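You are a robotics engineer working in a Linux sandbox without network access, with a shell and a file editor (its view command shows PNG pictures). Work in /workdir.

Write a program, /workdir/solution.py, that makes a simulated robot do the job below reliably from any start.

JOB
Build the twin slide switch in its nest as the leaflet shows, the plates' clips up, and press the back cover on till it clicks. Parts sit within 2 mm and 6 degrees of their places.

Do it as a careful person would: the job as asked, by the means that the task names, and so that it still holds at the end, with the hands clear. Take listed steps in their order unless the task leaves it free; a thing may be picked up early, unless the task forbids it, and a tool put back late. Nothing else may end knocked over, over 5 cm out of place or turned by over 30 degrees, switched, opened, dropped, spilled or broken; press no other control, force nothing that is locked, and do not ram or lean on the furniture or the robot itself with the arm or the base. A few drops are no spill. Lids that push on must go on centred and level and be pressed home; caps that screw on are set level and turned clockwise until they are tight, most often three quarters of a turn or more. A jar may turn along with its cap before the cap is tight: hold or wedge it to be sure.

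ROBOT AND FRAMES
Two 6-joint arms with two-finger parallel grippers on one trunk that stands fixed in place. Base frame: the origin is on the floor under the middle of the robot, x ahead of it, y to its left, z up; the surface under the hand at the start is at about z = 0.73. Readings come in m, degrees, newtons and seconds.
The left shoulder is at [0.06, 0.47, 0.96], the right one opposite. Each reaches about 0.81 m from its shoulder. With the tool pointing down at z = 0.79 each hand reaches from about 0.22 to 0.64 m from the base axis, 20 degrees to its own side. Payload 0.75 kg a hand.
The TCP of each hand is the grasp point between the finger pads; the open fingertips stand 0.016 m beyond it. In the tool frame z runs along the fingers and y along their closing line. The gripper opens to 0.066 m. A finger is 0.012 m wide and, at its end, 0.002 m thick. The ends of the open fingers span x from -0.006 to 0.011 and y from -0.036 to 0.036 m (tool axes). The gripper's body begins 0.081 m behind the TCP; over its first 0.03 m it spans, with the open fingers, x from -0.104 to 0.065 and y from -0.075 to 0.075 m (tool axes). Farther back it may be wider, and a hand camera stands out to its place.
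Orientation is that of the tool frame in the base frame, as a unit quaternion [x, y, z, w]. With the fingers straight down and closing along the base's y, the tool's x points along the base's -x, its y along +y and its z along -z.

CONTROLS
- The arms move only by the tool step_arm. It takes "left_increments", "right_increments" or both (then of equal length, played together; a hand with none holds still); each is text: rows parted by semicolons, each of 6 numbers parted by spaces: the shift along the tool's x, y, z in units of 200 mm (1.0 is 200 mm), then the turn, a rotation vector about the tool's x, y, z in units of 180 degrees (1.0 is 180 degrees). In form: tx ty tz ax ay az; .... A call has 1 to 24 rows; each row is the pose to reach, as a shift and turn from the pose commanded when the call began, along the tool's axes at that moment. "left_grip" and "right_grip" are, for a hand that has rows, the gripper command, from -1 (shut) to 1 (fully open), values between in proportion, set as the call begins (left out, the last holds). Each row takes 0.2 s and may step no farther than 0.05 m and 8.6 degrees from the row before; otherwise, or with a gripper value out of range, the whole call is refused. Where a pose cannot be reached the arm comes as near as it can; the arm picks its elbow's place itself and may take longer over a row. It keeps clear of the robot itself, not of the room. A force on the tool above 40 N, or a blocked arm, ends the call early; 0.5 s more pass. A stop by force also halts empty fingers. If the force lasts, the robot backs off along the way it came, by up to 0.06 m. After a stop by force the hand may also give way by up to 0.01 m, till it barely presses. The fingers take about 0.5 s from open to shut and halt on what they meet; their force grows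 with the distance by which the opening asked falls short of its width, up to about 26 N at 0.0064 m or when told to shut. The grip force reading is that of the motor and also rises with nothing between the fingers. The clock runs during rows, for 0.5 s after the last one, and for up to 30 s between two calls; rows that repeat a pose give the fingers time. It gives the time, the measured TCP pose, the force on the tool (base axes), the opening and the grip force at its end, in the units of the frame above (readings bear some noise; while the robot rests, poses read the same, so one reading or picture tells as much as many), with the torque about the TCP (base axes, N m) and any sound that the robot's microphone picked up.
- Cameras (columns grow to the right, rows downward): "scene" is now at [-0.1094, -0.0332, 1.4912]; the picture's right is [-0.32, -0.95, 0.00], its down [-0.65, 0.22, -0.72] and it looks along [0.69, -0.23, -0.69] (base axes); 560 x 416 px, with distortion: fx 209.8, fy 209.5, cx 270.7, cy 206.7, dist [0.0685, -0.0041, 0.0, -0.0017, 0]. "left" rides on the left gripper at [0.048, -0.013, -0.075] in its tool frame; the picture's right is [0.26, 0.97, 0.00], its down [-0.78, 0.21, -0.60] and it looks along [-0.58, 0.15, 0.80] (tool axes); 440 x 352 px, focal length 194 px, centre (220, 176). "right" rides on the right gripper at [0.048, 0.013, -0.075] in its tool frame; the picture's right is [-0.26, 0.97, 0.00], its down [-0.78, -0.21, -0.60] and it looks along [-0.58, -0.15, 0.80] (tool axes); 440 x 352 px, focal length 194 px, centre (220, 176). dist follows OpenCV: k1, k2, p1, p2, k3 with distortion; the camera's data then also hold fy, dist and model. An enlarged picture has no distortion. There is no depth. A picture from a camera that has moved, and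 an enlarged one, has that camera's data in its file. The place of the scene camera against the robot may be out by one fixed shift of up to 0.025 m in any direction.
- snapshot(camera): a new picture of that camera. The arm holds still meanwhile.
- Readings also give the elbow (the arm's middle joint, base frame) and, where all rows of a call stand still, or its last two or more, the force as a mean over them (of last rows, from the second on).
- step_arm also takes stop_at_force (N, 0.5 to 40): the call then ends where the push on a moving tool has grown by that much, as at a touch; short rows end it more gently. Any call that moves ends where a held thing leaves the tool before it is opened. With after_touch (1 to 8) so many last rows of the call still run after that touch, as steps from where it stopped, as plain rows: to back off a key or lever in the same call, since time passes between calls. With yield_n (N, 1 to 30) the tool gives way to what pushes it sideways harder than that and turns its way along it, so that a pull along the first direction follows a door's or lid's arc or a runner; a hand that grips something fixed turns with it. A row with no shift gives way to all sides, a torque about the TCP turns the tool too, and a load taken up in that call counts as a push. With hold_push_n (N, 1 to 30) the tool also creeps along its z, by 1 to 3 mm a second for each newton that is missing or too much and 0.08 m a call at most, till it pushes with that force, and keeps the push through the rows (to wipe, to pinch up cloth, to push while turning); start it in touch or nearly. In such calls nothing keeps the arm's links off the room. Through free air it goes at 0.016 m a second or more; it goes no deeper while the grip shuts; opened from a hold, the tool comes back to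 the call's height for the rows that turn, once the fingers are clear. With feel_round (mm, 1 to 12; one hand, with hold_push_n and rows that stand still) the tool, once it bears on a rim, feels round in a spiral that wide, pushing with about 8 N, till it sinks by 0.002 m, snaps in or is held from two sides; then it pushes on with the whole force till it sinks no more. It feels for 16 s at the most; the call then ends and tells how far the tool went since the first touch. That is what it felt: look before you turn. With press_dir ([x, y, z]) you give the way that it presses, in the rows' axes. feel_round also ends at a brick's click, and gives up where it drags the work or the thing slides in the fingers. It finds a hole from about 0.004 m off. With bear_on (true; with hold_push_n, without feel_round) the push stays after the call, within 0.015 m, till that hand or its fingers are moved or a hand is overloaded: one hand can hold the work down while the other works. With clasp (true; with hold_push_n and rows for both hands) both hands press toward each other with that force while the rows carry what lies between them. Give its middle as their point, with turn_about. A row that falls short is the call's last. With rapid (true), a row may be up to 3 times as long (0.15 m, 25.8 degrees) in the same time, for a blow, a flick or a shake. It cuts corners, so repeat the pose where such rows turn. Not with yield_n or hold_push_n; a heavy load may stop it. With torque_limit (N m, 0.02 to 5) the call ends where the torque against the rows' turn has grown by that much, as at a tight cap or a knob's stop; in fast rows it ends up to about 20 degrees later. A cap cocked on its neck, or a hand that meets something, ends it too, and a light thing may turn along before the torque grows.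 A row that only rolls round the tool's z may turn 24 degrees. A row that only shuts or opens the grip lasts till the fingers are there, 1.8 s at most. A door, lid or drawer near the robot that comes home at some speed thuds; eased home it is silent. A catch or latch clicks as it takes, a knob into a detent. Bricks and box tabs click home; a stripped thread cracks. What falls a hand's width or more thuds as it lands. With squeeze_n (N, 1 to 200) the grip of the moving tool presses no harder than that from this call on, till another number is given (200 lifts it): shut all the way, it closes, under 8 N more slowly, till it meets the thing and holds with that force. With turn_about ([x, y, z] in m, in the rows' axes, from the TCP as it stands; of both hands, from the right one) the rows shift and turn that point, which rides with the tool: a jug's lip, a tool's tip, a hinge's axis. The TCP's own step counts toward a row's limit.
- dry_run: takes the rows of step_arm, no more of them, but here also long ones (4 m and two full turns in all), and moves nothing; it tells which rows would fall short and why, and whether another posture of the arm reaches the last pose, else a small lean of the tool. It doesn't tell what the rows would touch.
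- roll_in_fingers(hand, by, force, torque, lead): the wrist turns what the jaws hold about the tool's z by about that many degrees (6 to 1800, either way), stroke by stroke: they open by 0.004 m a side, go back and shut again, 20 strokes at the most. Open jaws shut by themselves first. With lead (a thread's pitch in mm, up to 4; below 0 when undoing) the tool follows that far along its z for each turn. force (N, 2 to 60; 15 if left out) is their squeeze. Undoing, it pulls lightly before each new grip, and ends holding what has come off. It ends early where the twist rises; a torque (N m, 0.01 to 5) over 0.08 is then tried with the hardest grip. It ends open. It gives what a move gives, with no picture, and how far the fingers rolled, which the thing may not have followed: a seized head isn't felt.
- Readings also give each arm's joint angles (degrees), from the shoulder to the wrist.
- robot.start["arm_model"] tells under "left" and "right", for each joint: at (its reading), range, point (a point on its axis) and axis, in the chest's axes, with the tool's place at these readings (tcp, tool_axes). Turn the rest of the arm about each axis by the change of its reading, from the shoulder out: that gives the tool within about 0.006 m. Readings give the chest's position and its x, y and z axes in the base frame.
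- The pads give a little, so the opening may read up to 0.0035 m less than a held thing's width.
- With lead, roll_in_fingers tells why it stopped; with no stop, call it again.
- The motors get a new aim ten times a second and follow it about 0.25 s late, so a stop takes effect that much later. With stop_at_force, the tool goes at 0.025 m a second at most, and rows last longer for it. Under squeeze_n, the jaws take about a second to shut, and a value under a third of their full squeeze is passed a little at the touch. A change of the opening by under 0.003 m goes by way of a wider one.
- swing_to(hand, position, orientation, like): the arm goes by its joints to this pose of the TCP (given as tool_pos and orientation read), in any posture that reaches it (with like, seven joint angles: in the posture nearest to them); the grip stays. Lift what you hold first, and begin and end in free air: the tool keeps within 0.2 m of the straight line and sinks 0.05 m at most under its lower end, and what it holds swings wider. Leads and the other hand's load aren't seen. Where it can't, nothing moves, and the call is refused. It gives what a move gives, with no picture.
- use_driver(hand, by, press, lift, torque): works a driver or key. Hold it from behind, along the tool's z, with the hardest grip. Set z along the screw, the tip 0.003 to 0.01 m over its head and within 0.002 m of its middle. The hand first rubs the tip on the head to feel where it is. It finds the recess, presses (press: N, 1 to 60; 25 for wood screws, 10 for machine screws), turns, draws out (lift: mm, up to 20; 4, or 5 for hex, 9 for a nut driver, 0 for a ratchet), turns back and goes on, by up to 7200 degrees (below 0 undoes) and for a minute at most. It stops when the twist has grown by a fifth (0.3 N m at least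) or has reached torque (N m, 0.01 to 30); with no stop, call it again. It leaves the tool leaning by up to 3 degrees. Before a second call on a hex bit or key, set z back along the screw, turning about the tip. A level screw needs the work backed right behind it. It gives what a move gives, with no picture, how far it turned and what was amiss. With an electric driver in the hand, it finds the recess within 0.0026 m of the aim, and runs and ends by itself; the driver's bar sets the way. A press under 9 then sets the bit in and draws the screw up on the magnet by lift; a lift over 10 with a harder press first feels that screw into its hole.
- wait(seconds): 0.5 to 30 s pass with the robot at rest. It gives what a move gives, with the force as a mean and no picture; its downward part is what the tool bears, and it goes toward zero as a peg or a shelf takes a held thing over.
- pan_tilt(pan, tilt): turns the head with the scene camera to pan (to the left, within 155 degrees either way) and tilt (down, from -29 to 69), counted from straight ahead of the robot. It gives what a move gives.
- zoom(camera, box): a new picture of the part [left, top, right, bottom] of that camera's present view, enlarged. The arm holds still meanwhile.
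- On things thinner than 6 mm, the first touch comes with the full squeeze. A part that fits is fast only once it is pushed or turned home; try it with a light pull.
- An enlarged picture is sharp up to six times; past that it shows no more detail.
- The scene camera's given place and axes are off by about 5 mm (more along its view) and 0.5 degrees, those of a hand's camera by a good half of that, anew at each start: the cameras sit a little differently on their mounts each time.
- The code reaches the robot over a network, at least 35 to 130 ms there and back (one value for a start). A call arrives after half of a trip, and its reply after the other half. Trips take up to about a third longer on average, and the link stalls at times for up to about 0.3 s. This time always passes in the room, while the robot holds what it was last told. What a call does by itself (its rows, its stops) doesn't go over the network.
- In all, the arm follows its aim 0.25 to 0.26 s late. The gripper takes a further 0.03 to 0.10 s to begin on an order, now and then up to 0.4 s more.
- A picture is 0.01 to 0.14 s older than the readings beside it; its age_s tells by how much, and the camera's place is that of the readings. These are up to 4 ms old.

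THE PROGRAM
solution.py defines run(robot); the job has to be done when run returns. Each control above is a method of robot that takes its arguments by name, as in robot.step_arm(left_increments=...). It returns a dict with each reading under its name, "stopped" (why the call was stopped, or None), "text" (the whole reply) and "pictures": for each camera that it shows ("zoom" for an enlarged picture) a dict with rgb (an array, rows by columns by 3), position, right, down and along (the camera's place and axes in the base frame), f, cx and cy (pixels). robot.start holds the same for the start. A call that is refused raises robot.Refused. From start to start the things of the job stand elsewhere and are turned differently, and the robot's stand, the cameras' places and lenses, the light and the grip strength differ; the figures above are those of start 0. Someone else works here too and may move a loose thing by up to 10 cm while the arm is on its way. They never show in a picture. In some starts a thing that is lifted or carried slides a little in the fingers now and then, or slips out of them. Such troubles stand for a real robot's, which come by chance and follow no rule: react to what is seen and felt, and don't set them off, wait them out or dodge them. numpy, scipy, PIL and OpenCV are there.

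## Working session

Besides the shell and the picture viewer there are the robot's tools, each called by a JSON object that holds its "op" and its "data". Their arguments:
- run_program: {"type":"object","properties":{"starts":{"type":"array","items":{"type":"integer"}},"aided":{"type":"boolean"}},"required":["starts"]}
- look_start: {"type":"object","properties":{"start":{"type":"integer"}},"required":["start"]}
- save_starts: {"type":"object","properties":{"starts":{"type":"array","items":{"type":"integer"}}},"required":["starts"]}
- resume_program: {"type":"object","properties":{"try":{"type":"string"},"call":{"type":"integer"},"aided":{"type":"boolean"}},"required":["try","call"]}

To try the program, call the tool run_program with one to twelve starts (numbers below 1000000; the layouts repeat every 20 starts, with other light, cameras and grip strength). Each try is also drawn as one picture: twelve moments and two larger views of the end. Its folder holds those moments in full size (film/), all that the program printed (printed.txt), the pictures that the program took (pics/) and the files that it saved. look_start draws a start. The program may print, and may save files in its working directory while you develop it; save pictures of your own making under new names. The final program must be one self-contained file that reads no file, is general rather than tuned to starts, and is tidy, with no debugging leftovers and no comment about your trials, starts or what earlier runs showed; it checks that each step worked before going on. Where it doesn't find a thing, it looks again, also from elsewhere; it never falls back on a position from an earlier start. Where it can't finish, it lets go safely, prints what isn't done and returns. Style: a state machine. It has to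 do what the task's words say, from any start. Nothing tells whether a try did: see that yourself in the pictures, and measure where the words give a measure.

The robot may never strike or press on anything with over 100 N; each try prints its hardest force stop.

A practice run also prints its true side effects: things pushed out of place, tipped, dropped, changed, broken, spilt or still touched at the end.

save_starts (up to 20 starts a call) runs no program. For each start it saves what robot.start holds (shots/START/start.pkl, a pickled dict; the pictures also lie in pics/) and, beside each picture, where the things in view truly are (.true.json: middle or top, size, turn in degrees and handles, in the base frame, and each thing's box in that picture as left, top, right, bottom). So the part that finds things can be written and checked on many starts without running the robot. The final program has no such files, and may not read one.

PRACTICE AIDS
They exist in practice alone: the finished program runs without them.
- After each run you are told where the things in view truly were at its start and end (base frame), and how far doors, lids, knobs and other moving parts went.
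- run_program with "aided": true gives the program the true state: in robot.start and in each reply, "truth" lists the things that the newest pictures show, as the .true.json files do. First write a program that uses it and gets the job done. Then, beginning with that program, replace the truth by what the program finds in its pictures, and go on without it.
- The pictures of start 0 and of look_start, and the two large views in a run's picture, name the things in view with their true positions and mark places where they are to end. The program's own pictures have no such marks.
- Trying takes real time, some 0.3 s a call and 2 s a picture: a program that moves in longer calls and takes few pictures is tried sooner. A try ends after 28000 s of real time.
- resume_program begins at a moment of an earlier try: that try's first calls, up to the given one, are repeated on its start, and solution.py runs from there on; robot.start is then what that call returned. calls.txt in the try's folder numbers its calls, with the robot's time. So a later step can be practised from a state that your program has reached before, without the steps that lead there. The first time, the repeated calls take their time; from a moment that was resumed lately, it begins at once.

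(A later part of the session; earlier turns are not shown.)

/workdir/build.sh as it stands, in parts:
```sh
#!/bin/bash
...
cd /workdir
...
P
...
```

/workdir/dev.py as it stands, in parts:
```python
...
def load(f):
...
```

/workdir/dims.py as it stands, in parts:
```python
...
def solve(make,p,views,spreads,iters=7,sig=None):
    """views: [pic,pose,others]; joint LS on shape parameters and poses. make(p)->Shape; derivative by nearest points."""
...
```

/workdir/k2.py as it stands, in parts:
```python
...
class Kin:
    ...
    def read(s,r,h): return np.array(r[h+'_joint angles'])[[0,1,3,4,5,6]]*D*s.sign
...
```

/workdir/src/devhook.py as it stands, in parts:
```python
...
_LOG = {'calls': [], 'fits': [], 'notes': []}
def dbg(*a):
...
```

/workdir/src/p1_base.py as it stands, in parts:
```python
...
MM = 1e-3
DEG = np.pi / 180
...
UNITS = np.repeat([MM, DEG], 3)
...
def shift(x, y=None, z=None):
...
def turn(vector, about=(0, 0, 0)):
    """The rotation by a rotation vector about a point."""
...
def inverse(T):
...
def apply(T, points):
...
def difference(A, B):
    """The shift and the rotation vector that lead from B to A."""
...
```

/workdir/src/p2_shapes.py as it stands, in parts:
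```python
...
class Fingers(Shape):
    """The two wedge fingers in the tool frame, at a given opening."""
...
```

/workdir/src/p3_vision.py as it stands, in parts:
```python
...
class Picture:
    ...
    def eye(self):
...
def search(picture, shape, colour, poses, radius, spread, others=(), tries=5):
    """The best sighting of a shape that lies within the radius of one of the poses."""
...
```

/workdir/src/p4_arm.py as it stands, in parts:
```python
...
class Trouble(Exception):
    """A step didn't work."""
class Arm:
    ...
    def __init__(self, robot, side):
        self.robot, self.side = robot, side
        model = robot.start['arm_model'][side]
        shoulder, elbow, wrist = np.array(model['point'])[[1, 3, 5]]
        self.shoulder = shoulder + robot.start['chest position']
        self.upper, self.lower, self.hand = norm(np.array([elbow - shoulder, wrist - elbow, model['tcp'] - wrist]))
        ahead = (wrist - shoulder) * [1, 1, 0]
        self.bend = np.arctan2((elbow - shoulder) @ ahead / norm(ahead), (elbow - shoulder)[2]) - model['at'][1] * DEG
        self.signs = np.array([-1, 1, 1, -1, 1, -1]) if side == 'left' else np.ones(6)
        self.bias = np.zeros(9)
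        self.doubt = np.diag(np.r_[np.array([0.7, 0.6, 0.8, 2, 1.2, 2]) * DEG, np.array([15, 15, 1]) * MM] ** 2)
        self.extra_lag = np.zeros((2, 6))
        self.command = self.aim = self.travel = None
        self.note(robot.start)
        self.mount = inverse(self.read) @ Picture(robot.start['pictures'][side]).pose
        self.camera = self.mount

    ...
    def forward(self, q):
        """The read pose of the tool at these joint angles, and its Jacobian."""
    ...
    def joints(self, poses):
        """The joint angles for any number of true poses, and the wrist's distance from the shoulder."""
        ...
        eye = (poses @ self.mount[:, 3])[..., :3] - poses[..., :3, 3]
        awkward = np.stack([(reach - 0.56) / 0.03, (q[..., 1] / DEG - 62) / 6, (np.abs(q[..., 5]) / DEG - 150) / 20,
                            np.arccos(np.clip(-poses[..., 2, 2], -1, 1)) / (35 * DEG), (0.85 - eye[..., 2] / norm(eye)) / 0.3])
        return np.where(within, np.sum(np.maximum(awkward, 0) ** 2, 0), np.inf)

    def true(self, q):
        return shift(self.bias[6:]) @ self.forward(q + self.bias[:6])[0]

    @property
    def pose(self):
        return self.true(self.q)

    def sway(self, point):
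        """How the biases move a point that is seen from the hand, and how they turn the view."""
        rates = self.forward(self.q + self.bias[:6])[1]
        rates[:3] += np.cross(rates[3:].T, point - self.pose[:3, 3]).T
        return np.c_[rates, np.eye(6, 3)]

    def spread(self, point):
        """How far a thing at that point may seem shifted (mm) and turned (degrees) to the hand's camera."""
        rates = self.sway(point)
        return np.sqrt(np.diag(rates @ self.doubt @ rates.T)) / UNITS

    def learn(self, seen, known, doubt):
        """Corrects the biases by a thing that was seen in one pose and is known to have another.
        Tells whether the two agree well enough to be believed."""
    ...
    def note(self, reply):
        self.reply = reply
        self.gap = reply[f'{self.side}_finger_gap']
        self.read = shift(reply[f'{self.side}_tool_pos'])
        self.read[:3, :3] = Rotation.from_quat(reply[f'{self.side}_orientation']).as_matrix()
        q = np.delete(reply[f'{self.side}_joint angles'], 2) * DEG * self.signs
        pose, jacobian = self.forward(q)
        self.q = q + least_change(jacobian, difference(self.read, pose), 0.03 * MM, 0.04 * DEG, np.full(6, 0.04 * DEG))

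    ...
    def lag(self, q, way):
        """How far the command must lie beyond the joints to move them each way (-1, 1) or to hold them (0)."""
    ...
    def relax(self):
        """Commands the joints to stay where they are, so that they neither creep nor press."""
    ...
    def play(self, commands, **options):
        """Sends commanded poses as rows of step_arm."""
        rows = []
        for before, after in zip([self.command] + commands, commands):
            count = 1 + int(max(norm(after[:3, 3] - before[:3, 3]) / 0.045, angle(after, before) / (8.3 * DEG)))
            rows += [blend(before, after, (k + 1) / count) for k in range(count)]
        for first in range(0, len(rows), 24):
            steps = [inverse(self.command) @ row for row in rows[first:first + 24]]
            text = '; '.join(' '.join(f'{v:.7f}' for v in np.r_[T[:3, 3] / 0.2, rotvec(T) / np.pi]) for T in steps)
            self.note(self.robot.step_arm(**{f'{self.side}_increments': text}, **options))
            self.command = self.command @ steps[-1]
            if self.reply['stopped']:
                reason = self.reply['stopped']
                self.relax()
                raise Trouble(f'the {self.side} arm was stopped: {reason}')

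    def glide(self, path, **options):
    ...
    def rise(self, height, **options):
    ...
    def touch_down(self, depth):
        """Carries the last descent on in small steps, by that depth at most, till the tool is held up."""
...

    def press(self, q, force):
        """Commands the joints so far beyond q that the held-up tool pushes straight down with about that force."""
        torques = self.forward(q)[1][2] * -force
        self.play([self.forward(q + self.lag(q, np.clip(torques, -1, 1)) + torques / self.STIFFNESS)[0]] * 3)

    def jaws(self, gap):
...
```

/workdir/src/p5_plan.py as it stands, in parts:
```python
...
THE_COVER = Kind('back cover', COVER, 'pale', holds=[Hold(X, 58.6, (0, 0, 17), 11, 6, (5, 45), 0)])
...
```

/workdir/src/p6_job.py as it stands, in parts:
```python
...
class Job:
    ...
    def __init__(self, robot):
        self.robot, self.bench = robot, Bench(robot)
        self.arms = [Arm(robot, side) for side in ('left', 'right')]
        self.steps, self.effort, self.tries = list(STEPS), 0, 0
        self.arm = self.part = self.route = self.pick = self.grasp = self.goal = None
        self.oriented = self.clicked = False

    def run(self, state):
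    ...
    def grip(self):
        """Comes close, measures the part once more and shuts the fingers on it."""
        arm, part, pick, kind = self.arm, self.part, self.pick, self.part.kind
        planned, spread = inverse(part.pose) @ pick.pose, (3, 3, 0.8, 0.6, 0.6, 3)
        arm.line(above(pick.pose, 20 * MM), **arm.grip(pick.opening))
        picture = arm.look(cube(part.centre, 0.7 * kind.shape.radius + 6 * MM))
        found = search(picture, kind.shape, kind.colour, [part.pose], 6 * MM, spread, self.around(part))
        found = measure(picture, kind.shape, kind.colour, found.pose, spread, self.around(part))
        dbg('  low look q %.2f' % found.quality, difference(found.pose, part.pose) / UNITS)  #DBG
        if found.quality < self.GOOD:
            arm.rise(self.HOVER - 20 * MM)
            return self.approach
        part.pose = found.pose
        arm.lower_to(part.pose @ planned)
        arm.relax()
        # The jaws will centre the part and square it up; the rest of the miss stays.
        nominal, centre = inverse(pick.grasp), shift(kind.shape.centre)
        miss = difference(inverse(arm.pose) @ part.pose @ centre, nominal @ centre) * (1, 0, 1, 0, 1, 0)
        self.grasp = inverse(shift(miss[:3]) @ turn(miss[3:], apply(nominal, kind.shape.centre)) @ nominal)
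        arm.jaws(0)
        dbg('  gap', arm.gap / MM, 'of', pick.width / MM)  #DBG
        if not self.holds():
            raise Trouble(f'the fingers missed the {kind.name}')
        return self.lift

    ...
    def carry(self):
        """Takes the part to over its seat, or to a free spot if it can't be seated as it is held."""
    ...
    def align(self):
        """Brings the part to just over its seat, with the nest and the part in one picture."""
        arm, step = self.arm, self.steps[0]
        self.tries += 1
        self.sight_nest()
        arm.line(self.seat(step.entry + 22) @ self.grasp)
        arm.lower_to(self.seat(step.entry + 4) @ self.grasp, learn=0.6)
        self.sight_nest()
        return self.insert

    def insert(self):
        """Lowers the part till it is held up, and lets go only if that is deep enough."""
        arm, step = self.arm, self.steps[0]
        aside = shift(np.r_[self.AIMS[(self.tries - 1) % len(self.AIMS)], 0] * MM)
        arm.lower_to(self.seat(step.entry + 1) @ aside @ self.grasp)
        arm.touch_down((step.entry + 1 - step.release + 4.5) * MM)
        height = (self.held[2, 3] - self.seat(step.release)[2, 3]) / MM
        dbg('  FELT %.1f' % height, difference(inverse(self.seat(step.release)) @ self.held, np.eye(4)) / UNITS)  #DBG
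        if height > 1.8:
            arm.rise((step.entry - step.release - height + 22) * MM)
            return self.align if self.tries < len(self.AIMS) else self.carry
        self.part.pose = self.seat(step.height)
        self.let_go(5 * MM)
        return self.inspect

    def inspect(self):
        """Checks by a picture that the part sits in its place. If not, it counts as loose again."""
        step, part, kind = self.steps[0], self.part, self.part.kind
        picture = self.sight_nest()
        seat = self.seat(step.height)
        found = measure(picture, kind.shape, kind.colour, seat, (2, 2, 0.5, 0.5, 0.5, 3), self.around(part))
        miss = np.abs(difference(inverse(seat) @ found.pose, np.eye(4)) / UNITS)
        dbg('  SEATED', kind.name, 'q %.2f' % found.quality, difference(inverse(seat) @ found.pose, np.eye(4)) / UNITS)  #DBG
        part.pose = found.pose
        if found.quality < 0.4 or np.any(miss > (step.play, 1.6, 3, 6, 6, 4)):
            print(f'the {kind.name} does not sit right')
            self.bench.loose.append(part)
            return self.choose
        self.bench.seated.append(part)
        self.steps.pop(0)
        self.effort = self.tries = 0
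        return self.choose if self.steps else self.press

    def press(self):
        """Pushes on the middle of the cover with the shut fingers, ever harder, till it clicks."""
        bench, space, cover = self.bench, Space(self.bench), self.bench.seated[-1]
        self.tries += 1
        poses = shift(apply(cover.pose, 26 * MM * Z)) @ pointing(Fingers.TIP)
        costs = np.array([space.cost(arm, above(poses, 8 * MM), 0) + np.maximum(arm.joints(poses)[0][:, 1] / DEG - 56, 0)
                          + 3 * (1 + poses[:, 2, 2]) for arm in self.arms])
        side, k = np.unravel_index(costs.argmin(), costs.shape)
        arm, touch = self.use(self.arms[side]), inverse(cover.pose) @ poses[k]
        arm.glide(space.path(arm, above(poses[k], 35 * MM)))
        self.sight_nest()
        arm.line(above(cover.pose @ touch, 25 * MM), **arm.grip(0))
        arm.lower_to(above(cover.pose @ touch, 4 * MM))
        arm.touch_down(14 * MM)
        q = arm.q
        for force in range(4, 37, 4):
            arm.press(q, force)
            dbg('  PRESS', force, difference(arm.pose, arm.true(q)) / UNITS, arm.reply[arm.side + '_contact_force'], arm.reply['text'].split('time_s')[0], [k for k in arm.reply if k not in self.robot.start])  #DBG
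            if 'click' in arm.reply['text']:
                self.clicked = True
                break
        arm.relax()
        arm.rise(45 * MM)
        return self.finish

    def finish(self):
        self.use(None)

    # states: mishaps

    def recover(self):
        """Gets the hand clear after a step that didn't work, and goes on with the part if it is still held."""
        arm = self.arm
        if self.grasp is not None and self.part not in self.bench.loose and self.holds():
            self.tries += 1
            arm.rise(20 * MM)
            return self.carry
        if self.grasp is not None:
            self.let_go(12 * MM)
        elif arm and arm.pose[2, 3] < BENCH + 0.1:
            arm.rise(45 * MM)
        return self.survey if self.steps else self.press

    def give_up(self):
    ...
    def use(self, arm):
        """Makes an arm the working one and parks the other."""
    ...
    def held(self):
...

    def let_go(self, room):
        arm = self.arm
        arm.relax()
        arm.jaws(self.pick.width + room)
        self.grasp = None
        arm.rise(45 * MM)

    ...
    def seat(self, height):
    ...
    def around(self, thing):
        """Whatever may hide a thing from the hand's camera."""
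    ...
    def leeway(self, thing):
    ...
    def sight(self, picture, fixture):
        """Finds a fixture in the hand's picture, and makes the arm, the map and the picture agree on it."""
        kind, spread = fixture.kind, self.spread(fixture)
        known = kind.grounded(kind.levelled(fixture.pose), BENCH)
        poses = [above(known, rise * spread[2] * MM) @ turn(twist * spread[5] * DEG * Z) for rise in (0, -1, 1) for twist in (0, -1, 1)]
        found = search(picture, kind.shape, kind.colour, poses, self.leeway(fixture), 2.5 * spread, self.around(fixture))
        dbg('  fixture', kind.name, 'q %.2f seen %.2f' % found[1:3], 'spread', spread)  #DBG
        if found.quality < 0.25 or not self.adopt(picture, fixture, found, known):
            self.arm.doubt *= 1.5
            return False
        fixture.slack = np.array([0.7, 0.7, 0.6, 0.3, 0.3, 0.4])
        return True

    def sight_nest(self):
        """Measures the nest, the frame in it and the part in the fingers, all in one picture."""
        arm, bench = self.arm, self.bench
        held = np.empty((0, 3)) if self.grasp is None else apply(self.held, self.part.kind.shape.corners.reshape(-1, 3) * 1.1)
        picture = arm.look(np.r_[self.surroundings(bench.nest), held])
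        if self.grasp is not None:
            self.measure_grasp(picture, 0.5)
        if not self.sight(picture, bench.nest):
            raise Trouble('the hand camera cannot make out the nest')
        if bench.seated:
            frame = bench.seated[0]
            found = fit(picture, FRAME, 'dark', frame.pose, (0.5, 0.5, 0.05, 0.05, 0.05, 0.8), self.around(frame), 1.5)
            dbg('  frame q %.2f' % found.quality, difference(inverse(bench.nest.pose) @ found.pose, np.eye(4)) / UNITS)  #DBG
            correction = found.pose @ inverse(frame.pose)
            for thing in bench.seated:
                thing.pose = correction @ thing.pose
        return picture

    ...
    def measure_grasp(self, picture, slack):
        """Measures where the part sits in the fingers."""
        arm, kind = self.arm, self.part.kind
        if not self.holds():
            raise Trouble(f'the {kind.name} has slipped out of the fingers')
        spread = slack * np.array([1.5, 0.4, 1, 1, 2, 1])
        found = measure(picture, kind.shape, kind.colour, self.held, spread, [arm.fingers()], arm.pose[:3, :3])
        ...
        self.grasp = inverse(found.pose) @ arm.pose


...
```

```bash
cd /workdir
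python3 - <<'P'
import re
def sub(f,a,b):
    s=open(f).read(); assert s.count(a)==1,(f,a,s.count(a)); open(f,'w').write(s.replace(a,b))
A='src/p4_arm.py'; J='src/p6_job.py'
sub(A,"""        self.command = self.aim = self.travel = None
""","""        self.command = self.aim = self.travel = None
        self.heard_click = False
""")
sub(A,"""        self.reply = reply
        self.gap =""","""        self.heard_click |= any(sound in str(reply.get('heard')) for sound in ('snap', 'click'))
        dbg('  HEARD', reply['heard']) if reply.get('heard') else None  #DBG
        self.gap =""")
sub(A,"""            self.note(self.robot.step_arm(**{f'{self.side}_increments': text}, **options))
            self.command = self.command @ steps[-1]
            if self.reply['stopped']:
                reason = self.reply['stopped']
                self.relax()
                raise Trouble(f'the {self.side} arm was stopped: {reason}')
""","""            reply = self.robot.step_arm(**{f'{self.side}_increments': text}, **options)
            self.note(reply)
            self.command = self.command @ steps[-1]
            if reply['stopped']:
                dbg('  STOPPED', reply['stopped'])  #DBG
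                self.relax()
                raise Trouble(f'the {self.side} arm was held up')
""")
sub(A,'''    def press(self, q, force):
        """Commands the joints so far beyond q that the held-up tool pushes straight down with about that force."""
        torques = self.forward(q)[1][2] * -force
        self.play([self.forward(q + self.lag(q, np.clip(torques, -1, 1)) + torques / self.STIFFNESS)[0]] * 3)
''','''    def bearing(self, q, force):
        """The joint command with which a tool that is held up at q pushes straight down with about that force."""
        torques = self.forward(q)[1][2] * -force
        return q + self.lag(q, np.clip(2 * torques, -1, 1)) + torques / self.STIFFNESS

    def press(self, q, force):
        self.play([self.forward(self.bearing(q, force))[0]] * 3)

    def feel_round(self, middle):
        """Bears down lightly while the wrist leads the tool round a spiral, so that a part on a rim slips in."""
        q = self.joints(middle)[0]
        rows = np.arange(1, 41)
        size, phase = np.interp(rows, (0, 32, 38), (0.4, 1, 0)), rows * np.pi / 4
        moves = size * [3 * MM * np.cos(phase), 3 * MM * np.sin(phase), 0.8 * DEG * np.sin(0.6 * phase)]
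        turns = np.linalg.solve(self.forward(q)[1][[0, 1, 5], 3:], moves).T
        self.play([self.forward(self.bearing(q, 1.5) + np.r_[0, 0, 0, wrist])[0] for wrist in turns])
        self.aim = self.q
''')
sub(J,"""        self.oriented = self.clicked = False
""","""        self.oriented = False
""")
sub(J,"""        # The jaws will centre the part and square it up; the rest of the miss stays.
        nominal, centre = inverse(pick.grasp), shift(kind.shape.centre)
        miss = difference(inverse(arm.pose) @ part.pose @ centre, nominal @ centre) * (1, 0, 1, 0, 1, 0)
        self.grasp = inverse(shift(miss[:3]) @ turn(miss[3:], apply(nominal, kind.shape.centre)) @ nominal)
""","""        # The jaws will centre the part and turn it square to them; most of any other miss stays.
        nominal, pinch = inverse(pick.grasp), shift(apply(pick.grasp, Fingers.TIP))
        miss = difference(inverse(arm.pose) @ part.pose @ pinch, nominal @ pinch) * (1, 0, 1, 0.7, 1, 0.2)
        self.grasp = inverse(shift(miss[:3]) @ turn(miss[3:], Fingers.TIP) @ nominal)
""")
sub(J,"spread = slack * np.array([1.5, 0.4, 1, 1, 2, 1])","spread = slack * np.array([1.5, 0.5, 1, 1.5, 2, 1.2])")
sub(J,"""        height = (self.held[2, 3] - self.seat(step.release)[2, 3]) / MM
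        dbg('  FELT %.1f' % height, difference(inverse(self.seat(step.release)) @ self.held, np.eye(4)) / UNITS)  #DBG
        if height > 1.8:
            arm.rise((step.entry - step.release - height + 22) * MM)
""","""        dbg('  FELT', difference(inverse(self.seat(step.release)) @ self.held, np.eye(4)) / UNITS)  #DBG
        if 0.8 < self.standing < step.entry - step.release + 3:
            arm.feel_round(self.seat(step.release + self.standing) @ aside @ self.grasp)
            dbg('  FELT round', difference(inverse(self.seat(step.release)) @ self.held, np.eye(4)) / UNITS)  #DBG
            arm.touch_down((self.standing + 4.5) * MM)
            dbg('  FELT again', difference(inverse(self.seat(step.release)) @ self.held, np.eye(4)) / UNITS)  #DBG
        if self.standing > 1.8:
            arm.rise((step.entry - step.release - self.standing + 22) * MM)
""")
sub(J,"""        arm, step = self.arm, self.steps[0]
        aside =""","""        arm, step = self.arm, self.steps[0]
        for each in self.arms:
            each.heard_click = False
        aside =""")
sub(J,"""        if found.quality < 0.4 or np.any(miss > (step.play, 1.6, 3, 6, 6, 4)):
""","""        # A cover can only have come down that far around the frame.
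        if kind is not THE_COVER and (found.quality < 0.4 or np.any(miss > (step.play, 1.6, 3, 6, 6, 4))):
""")
s=open(J).read()
a=s.index("        for force in range(4, 37, 4):"); b=s.index("    # states: mishaps")
s=s[:a]+'''        for force in range(4, 25, 4):
            was_home = self.clicked
            arm.press(q, force)
            dbg('  PRESS', force, difference(arm.pose, arm.true(q)) / UNITS, _LOG['calls'][-1][2][arm.side + '_mean force'])  #DBG
            if was_home and force > 8:
                break
        arm.relax()
        arm.rise(45 * MM)
        return self.check_click

    def check_click(self):
        if self.clicked:
            return self.finish
        return self.press if self.tries < 3 else self.give_up

    def finish(self):
        self.use(None)
        print('The switch is built and its cover has clicked home.')

'''+s[b:]
open(J,'w').write(s)
sub(J,"return self.survey if self.steps else self.press\n","return self.survey if self.steps else self.check_click\n")
sub(J,'''    def let_go(self, room):''','''    @property
    def standing(self):
        """How much higher the held part is than where it may be let go (mm)."""
        return (self.held[2, 3] - self.seat(self.steps[0].release)[2, 3]) / MM

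    @property
    def clicked(self):
        return any(arm.heard_click for arm in self.arms)

    def let_go(self, room):''')
sub(J,"""        found = search(picture, kind.shape, kind.colour, poses, self.leeway(fixture), 2.5 * spread, self.around(fixture))
        dbg('  fixture', kind.name, 'q %.2f seen %.2f' % found[1:3], 'spread', spread)  #DBG
""","""        far = search(picture, kind.shape, kind.colour, poses, self.leeway(fixture), 2.5 * spread, self.around(fixture))
        near = search(picture, kind.shape, kind.colour, [known], 0, 1.5 * spread, self.around(fixture))
        found = near if near.quality + 0.15 / spread[:2].max() > far.quality else far
        dbg('  fixture', kind.name, 'q %.2f seen %.2f' % near[1:3], 'far %.2f' % far.quality, (far.pose - near.pose)[:3, 3] / MM, 'spread', spread)  #DBG
""")
sub(J,"""        if bench.seated:
            frame = bench.seated[0]
""","""        if bench.seated and self.steps:
            frame = bench.seated[0]
""")
sub(J,"""            correction = found.pose @ inverse(frame.pose)
            for thing in bench.seated:
                thing.pose = correction @ thing.pose
""","""            correction = found.pose @ inverse(frame.pose)
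            for thing in bench.seated if found.quality > 0.3 else ():
                thing.pose = correction @ thing.pose
""")
P
grep -n "reply" src/p6_job.py; ./build.sh dev
```

```text
 1551 10429 83338 solution.py
```

{"op": "run_program", "data": {"starts": [3,14,0,1,6,9,13,15], "aided": true}}

```text
start 3: the program ran to its end; ended at 749 s after 497 calls; force stops 0; side effects: none; picture: runs/026_start3/film.png
truly, at the start (base frame, m): slide switch frame middle [0.59, 0.296, 0.74], turned -119.0 degrees; green slider middle [0.505, 0.08, 0.742], turned -33.0 degrees; red slider middle [0.588, 0.145, 0.742], turned 111.0 degrees; staked switch plate middle [0.47, -0.148, 0.746], turned -83.0 degrees; terminal block middle [0.504, -0.312, 0.739], turned -156.0 degrees; staked switch plate middle [0.519, -0.162, 0.746], turned -88.0 degrees; terminal block middle [0.402, -0.091, 0.739], turned -66.0 degrees; back cover middle [0.304, -0.165, 0.742], turned 137.0 degrees; nest insert middle [0.465, -0.445, 0.737], turned -94.0 degrees; guide pillar middle [0.65, -0.39, 0.78], turned -90.0 degrees; guide pillar middle [0.65, -0.43, 0.78], turned -90.0 degrees
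truly, at the end (base frame, m): slide switch frame middle [0.491, -0.03, 0.756], turned 90.0 degrees; green slider middle [0.472, -0.031, 0.749], turned -90.0 degrees; red slider middle [0.509, -0.028, 0.749], turned 90.0 degrees; staked switch plate middle [0.322, -0.003, 0.732], turned -1.0 degrees; terminal block middle [0.504, -0.312, 0.739], turned -156.0 degrees; staked switch plate middle [0.519, -0.162, 0.746], turned -88.0 degrees; terminal block middle [0.402, -0.091, 0.739], turned -66.0 degrees; back cover middle [0.304, -0.165, 0.742], turned 137.0 degrees; nest insert middle [0.465, -0.445, 0.737], turned -94.0 degrees; die spring middle [0.46, -0.745, 0.752], turned -90.0 degrees; die spring middle [0.46, -0.81, 0.752], turned -90.0 degrees
REFUSED swing_to it found no way there; nothing moved
it found no way there; nothing moved
Not done: seating the switch plate, seating the switch plate, seating the terminal block, seating the terminal block, seating the back cover, pressing the cover home

start 14: the program ran to its end; ended at 702 s after 466 calls; force stops 0; side effects: none; picture: runs/026_start14/film.png
truly, at the start (base frame, m): slide switch frame middle [0.571, 0.126, 0.74], turned 164.0 degrees; green slider middle [0.548, 0.382, 0.742], turned 85.0 degrees; red slider middle [0.354, 0.179, 0.742], turned 119.0 degrees; staked switch plate middle [0.471, -0.105, 0.746], turned -90.0 degrees; terminal block middle [0.585, -0.23, 0.739], turned 151.0 degrees; staked switch plate middle [0.519, -0.105, 0.746], turned -90.0 degrees; terminal block middle [0.402, 0.054, 0.739], turned -35.0 degrees; back cover middle [0.351, -0.231, 0.742], turned -23.0 degrees; nest insert middle [0.465, -0.395, 0.737], turned -94.0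 degrees
truly, at the end (base frame, m): slide switch frame middle [0.49, 0.02, 0.756], turned -91.0 degrees; green slider middle [0.472, 0.019, 0.749], turned 89.0 degrees; red slider middle [0.508, 0.018, 0.749], turned -91.0 degrees; staked switch plate middle [0.33, -0.005, 0.732], turned -1.0 degrees; terminal block middle [0.585, -0.23, 0.739], turned 151.0 degrees; staked switch plate middle [0.519, -0.105, 0.746], turned -90.0 degrees; terminal block middle [0.402, 0.054, 0.739], turned -35.0 degrees; back cover middle [0.351, -0.231, 0.742], turned -23.0 degrees; die spring middle [0.46, -0.695, 0.752], turned -90.0 degrees; nest insert middle [0.465, -0.395, 0.737], turned -94.0 degrees; die spring middle [0.46, -0.76, 0.752], turned -90.0 degrees
the fingers missed the frame
the red slider does not sit right
the switch plate does not sit right
the switch plate does not sit right
the switch plate does not sit right
the hand camera cannot make out the nest
the hand camera cannot make out the nest
Not done: seating the switch plate, seating the switch plate, seating the terminal block, seating the terminal block, seating the back cover, pressing the cover home

start 0: the program ran to its end; ended at 1016 s after 646 calls; force stops 0; side effects: none; picture: runs/026_start0/film.png
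truly, at the start (base frame, m): slide switch frame middle [0.368, 0.173, 0.74], turned 2.0 degrees; green slider middle [0.574, 0.241, 0.738], turned -120.0 degrees; red slider middle [0.54, 0.102, 0.742], turned 35.0 degrees; staked switch plate middle [0.484, -0.096, 0.742], turned -77.0 degrees; terminal block middle [0.473, 0.142, 0.739], turned -177.0 degrees; staked switch plate middle [0.519, -0.105, 0.746], turned -90.0 degrees; terminal block middle [0.592, -0.293, 0.739], turned 67.0 degrees; back cover middle [0.3, -0.075, 0.742], turned -18.0 degrees; nest insert middle [0.465, -0.395, 0.737], turned -94.0 degrees; leaflet middle [0.73, -0.033, 0.863], turned -95.0 degrees; guide pillar middle [0.65, -0.34, 0.78], turned -90.0 degrees
truly, at the end (base frame, m): slide switch frame middle [0.49, 0.02, 0.756], turned 90.0 degrees; green slider middle [0.508, 0.019, 0.748], turned 90.0 degrees; red slider middle [0.472, 0.019, 0.748], turned -90.0 degrees; staked switch plate middle [0.508, 0.02, 0.76], turned 90.0 degrees; terminal block middle [0.472, 0.02, 0.772], turned 90.0 degrees; terminal block middle [0.508, 0.021, 0.772], turned 90.0 degrees; back cover middle [0.332, -0.01, 0.742], turned 2.0 degrees; die spring middle [0.46, -0.695, 0.752], turned -90.0 degrees; nest insert middle [0.465, -0.395, 0.737], turned -94.0 degrees; die spring middle [0.46, -0.76, 0.752], turned -90.0 degrees
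REFUSED swing_to it found no way there; nothing moved
it found no way there; nothing moved
the hand camera cannot make out the nest
the hand camera cannot make out the nest
Not done: seating the back cover, pressing the cover home

start 1: the program ran to its end; ended at 238 s after 138 calls; force stops 0; side effects: sl red is still touched; picture: runs/026_start1/film.png
truly, at the start (base frame, m): slide switch frame middle [0.346, 0.13, 0.74], turned 150.0 degrees; green slider middle [0.552, 0.124, 0.742], turned 116.0 degrees; red slider middle [0.563, 0.062, 0.742], turned 144.0 degrees; staked switch plate middle [0.471, -0.005, 0.746], turned -90.0 degrees; terminal block middle [0.407, -0.139, 0.739], turned 132.0 degrees; staked switch plate middle [0.509, -0.01, 0.743], turned -91.0 degrees; terminal block middle [0.401, 0.051, 0.739], turned -10.0 degrees; back cover middle [0.527, -0.148, 0.742], turned -122.0 degrees; leaflet middle [0.711, 0.147, 0.863], turned -96.0 degrees; nest insert middle [0.465, -0.295, 0.737], turned -94.0 degrees; guide pillar middle [0.65, -0.24, 0.78], turned -90.0 degrees; guide pillar middle [0.65, -0.28, 0.78], turned -90.0 degrees
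truly, at the end (base frame, m): slide switch frame middle [0.491, 0.119, 0.756], turned 90.0 degrees; green slider middle [0.552, 0.124, 0.742], turned 116.0 degrees; red slider middle [0.345, 0.241, 1.199], turned 148.0 degrees; staked switch plate middle [0.471, -0.005, 0.746], turned -90.0 degrees; terminal block middle [0.407, -0.139, 0.739], turned 132.0 degrees; staked switch plate middle [0.509, -0.01, 0.743], turned -91.0 degrees; terminal block middle [0.401, 0.051, 0.739], turned -10.0 degrees; back cover middle [0.527, -0.148, 0.742], turned -122.0 degrees; die spring middle [0.46, -0.595, 0.752], turned -90.0 degrees; die spring middle [0.46, -0.66, 0.752], turned -90.0 degrees; punch plate middle [0.56, -0.635, 0.743], turned -87.0 degrees; nest insert middle [0.465, -0.295, 0.737], turned -94.0 degrees
there is no place for the red slider as it is held
there is no place for the red slider as it is held
there is no place for the red slider as it is held
there is no place for the red slider as it is held
there is no place for the red slider as it is held
there is no place for the red slider as it is held
there is no place for the red slider as it is held
there is no place for the red slider as it is held
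there is no place for the red slider as it is held
there is no place for the red slider as it is held
there is no place for the red slider as it is held
there is no place for the red slider as it is held
there is no place for the red slider as it is held
there is no place for the red slider as it is held
there is no place for the red slider as it is held
there is no place for the red slider as it is held
there is no place for the red slider as it is held
there is no place for the red slider as it is held
there is no place for the red slider as it is held
there is no place for the red slider as it is held
there is no place for the red slider as it is held
there is no place for the red slider as it is held
there is no place for the red slider as it is held
there is no place for the red slider as it is held
there is no place for the red slider as it is held
there is no place for the red slider as it is held
there is no place for the red slider as it is held
there is no place for the red slider as it is held
there is no place for the red slider as it is held
there is no place for the red slider as it is held
there is no place for the red slider as it is held
there is no place for the red slider as it is held
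there is no place for the red slider as it is held
Not done: seating the red slider, seating the green slider, seating the switch plate, seating the switch plate, seating the terminal block, seating the terminal block, seating the back cover, pressing the cover home
REFUSED swing_to it found no way there; nothing moved
it found no way there; nothing moved

start 6: the program ran to its end; ended at 1000 s after 642 calls; force stops 5, the hardest at 40 N; side effects: none; picture: runs/026_start6/film.png
truly, at the start (base frame, m): slide switch frame middle [0.379, -0.151, 0.74], turned 7.0 degrees; green slider middle [0.486, 0.077, 0.745], turned -30.0 degrees; red slider middle [0.554, 0.188, 0.742], turned 102.0 degrees; staked switch plate middle [0.481, -0.049, 0.743], turned -83.0 degrees; terminal block middle [0.365, -0.244, 0.739], turned -30.0 degrees; staked switch plate middle [0.518, -0.046, 0.746], turned -92.0 degrees; terminal block middle [0.363, 0.069, 0.739], turned 139.0 degrees; back cover middle [0.502, -0.206, 0.742], turned -103.0 degrees; nest insert middle [0.465, -0.345, 0.737], turned -94.0 degrees; guide pillar middle [0.65, -0.29, 0.78], turned -90.0 degrees
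truly, at the end (base frame, m): slide switch frame middle [0.49, 0.069, 0.756], turned 90.0 degrees; green slider middle [0.509, 0.066, 0.749], turned 90.0 degrees; red slider middle [0.473, 0.069, 0.748], turned 90.0 degrees; staked switch plate middle [0.509, 0.066, 0.76], turned 90.0 degrees; terminal block middle [0.32, -0.002, 0.739], turned 178.0 degrees; terminal block middle [0.472, 0.069, 0.772], turned -90.0 degrees; back cover middle [0.502, -0.206, 0.742], turned -103.0 degrees; die spring middle [0.46, -0.645, 0.752], turned -90.0 degrees; die spring middle [0.46, -0.71, 0.752], turned -90.0 degrees; nest insert middle [0.465, -0.345, 0.737], turned -94.0 degrees
the switch plate does not sit right
the hand camera cannot make out the nest
REFUSED swing_to it found no way there; nothing moved
it found no way there; nothing moved
solution.py:1546: RuntimeWarning: invalid value encountered in arccos
  return 'cost %.1f %s lean %.0f (on part %.0f) width %.0f open %.0f q %s' % (p.cost, p.arm.side, np.arccos(-p.pose[2, 2]) / DEG, np.arccos(-p.grasp[2, 2]) / DEG, p.width / MM, p.opening / MM, np.round(p.arm.joints(p.pose)[0] / DEG))
Not done: seating the terminal block, seating the back cover, pressing the cover home

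start 9: the program ran to its end; ended at 727 s after 427 calls; force stops 0; side effects: none; picture: runs/026_start9/film.png
truly, at the start (base frame, m): slide switch frame middle [0.376, 0.111, 0.74], turned -35.0 degrees; green slider middle [0.605, 0.135, 0.742], turned 59.0 degrees; red slider middle [0.416, 0.286, 0.742], turned 38.0 degrees; staked switch plate middle [0.487, -0.056, 0.738], turned -87.0 degrees; terminal block middle [0.582, -0.1, 0.739], turned 24.0 degrees; staked switch plate middle [0.519, -0.055, 0.746], turned -90.0 degrees; terminal block middle [0.355, -0.004, 0.739], turned 138.0 degrees; back cover middle [0.379, -0.095, 0.742], turned -151.0 degrees
truly, at the end (base frame, m): slide switch frame middle [0.491, 0.069, 0.756], turned 90.0 degrees; red slider middle [0.509, 0.068, 0.748], turned 90.0 degrees; terminal block middle [0.473, 0.07, 0.772], turned 90.0 degrees; staked switch plate middle [0.473, 0.071, 0.76], turned -90.0 degrees; terminal block middle [0.509, 0.069, 0.772], turned 90.0 degrees; back cover middle [0.491, 0.069, 0.763], turned -90.0 degrees; die spring middle [0.46, -0.645, 0.752], turned -90.0 degrees; die spring middle [0.46, -0.71, 0.752], turned -90.0 degrees; nest insert middle [0.465, -0.345, 0.737], turned -94.0 degrees
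The switch is built and its cover has clicked home.

start 13: the program ran to its end; ended at 802 s after 487 calls; force stops 0; side effects: none; picture: runs/026_start13/film.png
truly, at the start (base frame, m): slide switch frame middle [0.505, 0.199, 0.74], turned 163.0 degrees; green slider middle [0.522, 0.133, 0.737], turned 176.0 degrees; red slider middle [0.621, 0.142, 0.742], turned 97.0 degrees; staked switch plate middle [0.485, -0.059, 0.738], turned -92.0 degrees; terminal block middle [0.304, 0.043, 0.739], turned -94.0 degrees; staked switch plate middle [0.519, -0.055, 0.746], turned -90.0 degrees; terminal block middle [0.385, 0.086, 0.739], turned 41.0 degrees; back cover middle [0.589, -0.169, 0.742], turned -39.0 degrees; nest insert middle [0.465, -0.345, 0.737], turned -94.0 degrees; guide pillar middle [0.65, -0.29, 0.78], turned -90.0 degrees
truly, at the end (base frame, m): slide switch frame middle [0.491, 0.069, 0.756], turned -90.0 degrees; terminal block middle [0.473, 0.069, 0.772], turned -90.0 degrees; staked switch plate middle [0.508, 0.068, 0.76], turned -90.0 degrees; terminal block middle [0.508, 0.069, 0.772], turned 90.0 degrees; back cover middle [0.491, 0.069, 0.763], turned 90.0 degrees; die spring middle [0.46, -0.645, 0.752], turned -90.0 degrees; die spring middle [0.46, -0.71, 0.752], turned -90.0 degrees; nest insert middle [0.465, -0.345, 0.737], turned -94.0 degrees
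The switch is built and its cover has clicked home.

start 15: the program ran to its end; ended at 755 s after 505 calls; force stops 0; side effects: none; picture: runs/026_start15/film.png
truly, at the start (base frame, m): slide switch frame middle [0.283, 0.128, 0.74], turned 15.0 degrees; green slider middle [0.554, 0.331, 0.742], turned 149.0 degrees; red slider middle [0.545, 0.15, 0.742], turned -141.0 degrees; staked switch plate middle [0.484, -0.117, 0.738], turned -94.0 degrees; terminal block middle [0.326, -0.151, 0.739], turned -123.0 degrees; staked switch plate middle [0.519, -0.105, 0.746], turned -90.0 degrees; terminal block middle [0.509, -0.219, 0.739], turned 167.0 degrees; back cover middle [0.317, -0.033, 0.742], turned 109.0 degrees; nest insert middle [0.465, -0.395, 0.737], turned -94.0 degrees
truly, at the end (base frame, m): slide switch frame middle [0.492, 0.019, 0.759], turned -89.0 degrees; green slider middle [0.465, 0.016, 0.761], turned 89.0 degrees; red slider middle [0.51, 0.019, 0.752], turned 90.0 degrees; staked switch plate middle [0.355, 0.07, 0.732], turned 1.0 degrees; terminal block middle [0.326, -0.151, 0.739], turned -123.0 degrees; staked switch plate middle [0.509, 0.019, 0.763], turned -89.0 degrees; terminal block middle [0.509, -0.219, 0.739], turned 167.0 degrees; back cover middle [0.317, -0.033, 0.742], turned 109.0 degrees; die spring middle [0.46, -0.695, 0.752], turned -90.0 degrees; nest insert middle [0.465, -0.395, 0.737], turned -94.0 degrees; die spring middle [0.46, -0.76, 0.752], turned -90.0 degrees
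the switch plate does not sit right
the switch plate does not sit right
the hand camera cannot make out the nest
Not done: seating the switch plate, seating the terminal block, seating the terminal block, seating the back cover, pressing the cover home
```

```bash
cd /workdir && cat > brief.py <<'P'
import pickle,sys,re
L=pickle.load(open(f'/workdir/runs/{sys.argv[1]}/log.pkl','rb'))
a=int(sys.argv[2]) if len(sys.argv)>2 else 0; b=int(sys.argv[3]) if len(sys.argv)>3 else 10**9
o=''
def nums(t): return [float(v) for v in t.split('[')[1].split(']')[0].split()]
for n,t in L['notes']:
    if not a<=n<=b: continue
    t=re.sub(r' +',' ',t).replace('[ ','[').replace(' ]',']')
    if re.match(r'[A-Z_]+ t=',t):
        s=t.split()[0].lower()
        if s in('choose','survey'): o+='\n%d:%s'%(n,s[:2])
        elif s in('align','insert'): o+=' %d%s'%(n,s[0]) if s=='align' else ''
        elif s in('lift','carry','inspect','prepare','orient'): pass
        else: o+=' %d%s'%(n,s[:3])
    elif t.startswith(' part'): o+='(%s %s)'%(t.split(' pick')[0][6:].replace('switch ','').replace(' slider','').replace(' block','').replace('back ',''),' '.join(t.split('cost ')[1].split()[:4]).replace(' lean','').replace('left','L').replace('right','R'))
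    elif t.startswith(' FELT bench'): o+=' b'+t.split()[-1]
    elif t.startswith(' FELT'): o+=' %s%.1f'%({'round':'~','again':'='}.get(t.split()[1],'F'),nums(t)[2])
    elif t.startswith(' SEATED'): o+=' %d{q%s %s}'%(n,t.split(' q ')[1].split()[0],' '.join('%.1f'%v for v in nums(t)))
    elif t.startswith(' PRESS'): o+=' P%s:%.1f'%(t.split()[1],nums(t)[2])
    elif t.startswith(('TROUBLE',' HEARD')): o+=' %d!%s!'%(n,t.strip().replace('TROUBLE ','')[:38])
    elif t.startswith(' located'): o+='(q'+t.split()[2]+')'
    elif t.startswith(' in hand') and max(map(abs,nums(t)))>2.5: o+=' %d<%s>'%(n,' '.join('%.0f'%v for v in nums(t)))
print(sys.argv[1],o)
P
for s in 3 14 0; do python3 brief.py 026_start$s; done; python3 brief.py 026_start1 0 110
```

```text
026_start3 
6:su
35:ch(frame 4.9 L 0) 35app(q0.79) 41gri 52set b1.4
62:ch(frame 0.8 R 20) 62app(q0.72) 68gri 80a F0.6 98{q0.56 -0.9 0.4 -0.1 -0.0 0.0 -0.1}
98:ch(red 4.3 L 40) 98app(q0.75) 104gri 115a F-1.0 134{q0.71 -0.3 -0.3 0.0 -0.0 -0.0 -0.1}
134:ch(green 2.2 L 30) 134app(q0.76) 139gri 152a F-2.9 171{q0.69 -0.8 0.5 0.0 -0.0 -0.0 -0.4}
171:ch(plate 1.9 R 20) 171app(q0.94) 177gri 188a F2.6 ~2.1 =2.3 206a F2.9 ~2.4 =2.5 224a 226<2 1 -3 2 -3 0> F7.6 ~6.2 =6.6 240a F6.6 ~6.3 =6.3 258a F6.3 ~5.9 =6.1 275a F5.9 ~5.8 =5.9 293set 295<-1 -1 4 -1 1 1> b0.8
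303:ch(plate 1.9 R 20) 303app(q0.88) 306gri 317a F4.1 ~3.1 =3.3 336a F24.4 352a F127.5 368a F249.1 383a 386!it found no way there; nothing moved! 386rec 388set b4.2
397:ch(plate 104.0 R 0) 397app(q0.94) 401gri 412set b1.8
422:ch(plate 104.0 R 0) 422app(q0.94) 425gri 436set b-0.0
446:ch(plate 104.0 R 0) 446app(q0.94) 449gri 460set b-0.1
470:ch(plate 104.0 R 0) 470app(q0.93) 473gri 484set b-0.2 494giv
026_start14 
6:su
36:ch(frame 7.9 L 26) 36app(q0.80) 42gri 49!the fingers missed the frame! 49rec
52:su
63:ch(frame 7.9 L 26) 63app(q0.79) 67gri 79a F3.2 ~0.3 =0.1 100{q0.66 -0.5 0.3 0.1 0.0 0.0 0.1}
100:ch(red 1.8 L 25) 100app(q0.93) 103gri 115a F-3.5 134{q0.80 1.4 -0.2 0.0 -0.0 0.0 0.8}
134:ch(red 4.7 L 20) 134app(q0.82) 137gri 148a F-2.8 167{q0.77 0.1 -0.1 0.0 0.0 0.0 0.7}
167:ch(green 0.8 L 15) 167app(q0.85) 170gri 181a F-3.8 200{q0.82 0.2 -0.3 -0.0 -0.0 0.0 0.2}
200:ch(plate 6.3 R 30) 200app(q0.89) 206gri 217set b3.4
226:ch(plate 2.4 L 25) 226app(q0.86) 232gri 243a F-0.1 263{q0.86 1.5 0.7 0.0 0.0 0.0 0.5}
263:ch(plate 2.9 L 25) 263app(q0.63) 266gri 277a F1.2 ~0.5 =0.8 301{q0.88 2.0 0.8 -0.0 -0.0 -0.0 0.5}
301:ch(plate 3.0 L 25) 301app(q0.65) 304gri 315a F-0.1 335{q0.79 1.8 0.4 -0.0 0.0 0.0 0.8}
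335:ch(plate 2.8 L 25) 335app(q0.60) 338gri 349a F11.3 ~8.1 =7.8 366a F24.8 382a 390!the hand camera cannot make out the ne! 390rec 392a 394!the hand camera cannot make out the ne! 394rec 396set b2.2
406:ch(plate 104.0 R 0) 406app(q0.88) 412gri 424set b-0.8
435:ch(plate 104.0 R 0) 435app(q0.75) 439gri 450set b-0.8
461:ch(plate 104.0 R 0) 461app(q0.85) 464giv
026_start0 
6:su
37:ch(frame 1.2 L 20) 37app(q0.79) 43gri 55a F0.8 73{q0.67 -0.6 -0.5 0.3 -0.1 -0.0 0.1}
73:ch(red 2.3 L 20) 73app(q0.88) 76gri 88a F-3.0 107{q0.80 0.1 -0.3 0.0 0.0 0.0 0.6}
107:ch(green 20.0 L 5) 107app(q0.81) 111gri 123set b0.6
133:ch(green 14.9 L 45) 133app(q0.84) 137gri 149set b0.8
159:ch(green 2.0 L 25) 159app(q0.82) 164gri 176a F-2.9 195{q0.81 -0.2 0.0 0.0 0.0 0.0 0.5}
195:ch(plate 6.4 R 10) 195app(q0.74) 201gri 213set b0.8
223:ch(plate 1.2 L 15) 223app(q0.86) 229gri 240a F-0.6 260{q0.89 -0.5 -0.2 0.0 -0.0 -0.0 0.2}
260:ch(plate 8.9 R 1) 260app(q0.86) 266gri 278set b1.4
288:ch(plate 2.5 L 25) 288app(q0.87) 294gri 305a F-0.3 325{q0.91 -1.5 -0.3 -0.0 -0.0 -0.0 0.4}
325:ch(terminal 0.7 L 15) 325app(q0.83) 329gri 341a F0.2 359{q0.70 0.3 0.4 0.0 0.0 -0.0 0.0}
359:ch(terminal 3.0 R 35) 359app(q0.84) 365gri 376a F4.0 ~3.7 =4.0 392a 394<-1 0 3 1 1 1> F2.2 ~1.1 =1.3 412{q0.66 0.5 -0.2 0.1 -0.0 -0.0 0.5}
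412:ch(cover 3.6 L 15) 412app(q0.78) 418gri 429a F30.7 446a 454!it found no way there; nothing moved! 454rec 456a 458!the hand camera cannot make out the ne! 458rec 460a 462!the hand camera cannot make out the ne! 462rec 465set b0.1
475:ch(cover 104.1 L 5) 475app(q0.72) 478gri 489set b1.1
499:ch(cover 104.1 L 5) 499app(q0.74) 502gri 513set b0.0
523:ch(cover 104.1 L 5) 523app(q0.72) 526gri 537set b0.6
547:ch(cover 104.1 L 5) 547app(q0.75) 550gri 561set b0.2
571:ch(cover 104.1 L 5) 571app(q0.74) 574gri 585set b0.3
595:ch(cover 104.1 L 5) 595app(q0.75) 598gri 609set b0.3
619:ch(cover 104.1 L 5) 619app(q0.75) 622gri 633set b0.4 643giv
026_start1 
6:su
36:ch(frame 0.0 L 0) 36app(q0.79) 42gri 53a F0.3 71{q0.69 -0.3 -0.5 -0.1 0.0 0.0 0.1}
71:ch(red 26.4 L 20) 71app(q0.87) 75gri 85<-1 0 -2 1 6 -5> 85!there is no place for the red slider a! 85rec 86!there is no place for the red slider a! 86rec 87!there is no place for the red slider a! 87rec 88!there is no place for the red slider a! 88rec 89!there is no place for the red slider a! 89rec 90!there is no place for the red slider a! 90rec 91!there is no place for the red slider a! 91rec 92!there is no place for the red slider a! 92rec 93!there is no place for the red slider a! 93rec 94!there is no place for the red slider a! 94rec 95!there is no place for the red slider a! 95rec 96!there is no place for the red slider a! 96rec 97!there is no place for the red slider a! 97rec 98!there is no place for the red slider a! 98rec 99!there is no place for the red slider a! 99rec 100!there is no place for the red slider a! 100rec 101!there is no place for the red slider a! 101rec 102!there is no place for the red slider a! 102rec 103!there is no place for the red slider a! 103rec 104!there is no place for the red slider a! 104rec 105!there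 is no place for the red slider a! 105rec 106!there is no place for the red slider a! 106rec 107!there is no place for the red slider a! 107rec 108!there is no place for the red slider a! 108rec 109!there is no place for the red slider a! 109rec 110!there is no place for the red slider a! 110rec
```

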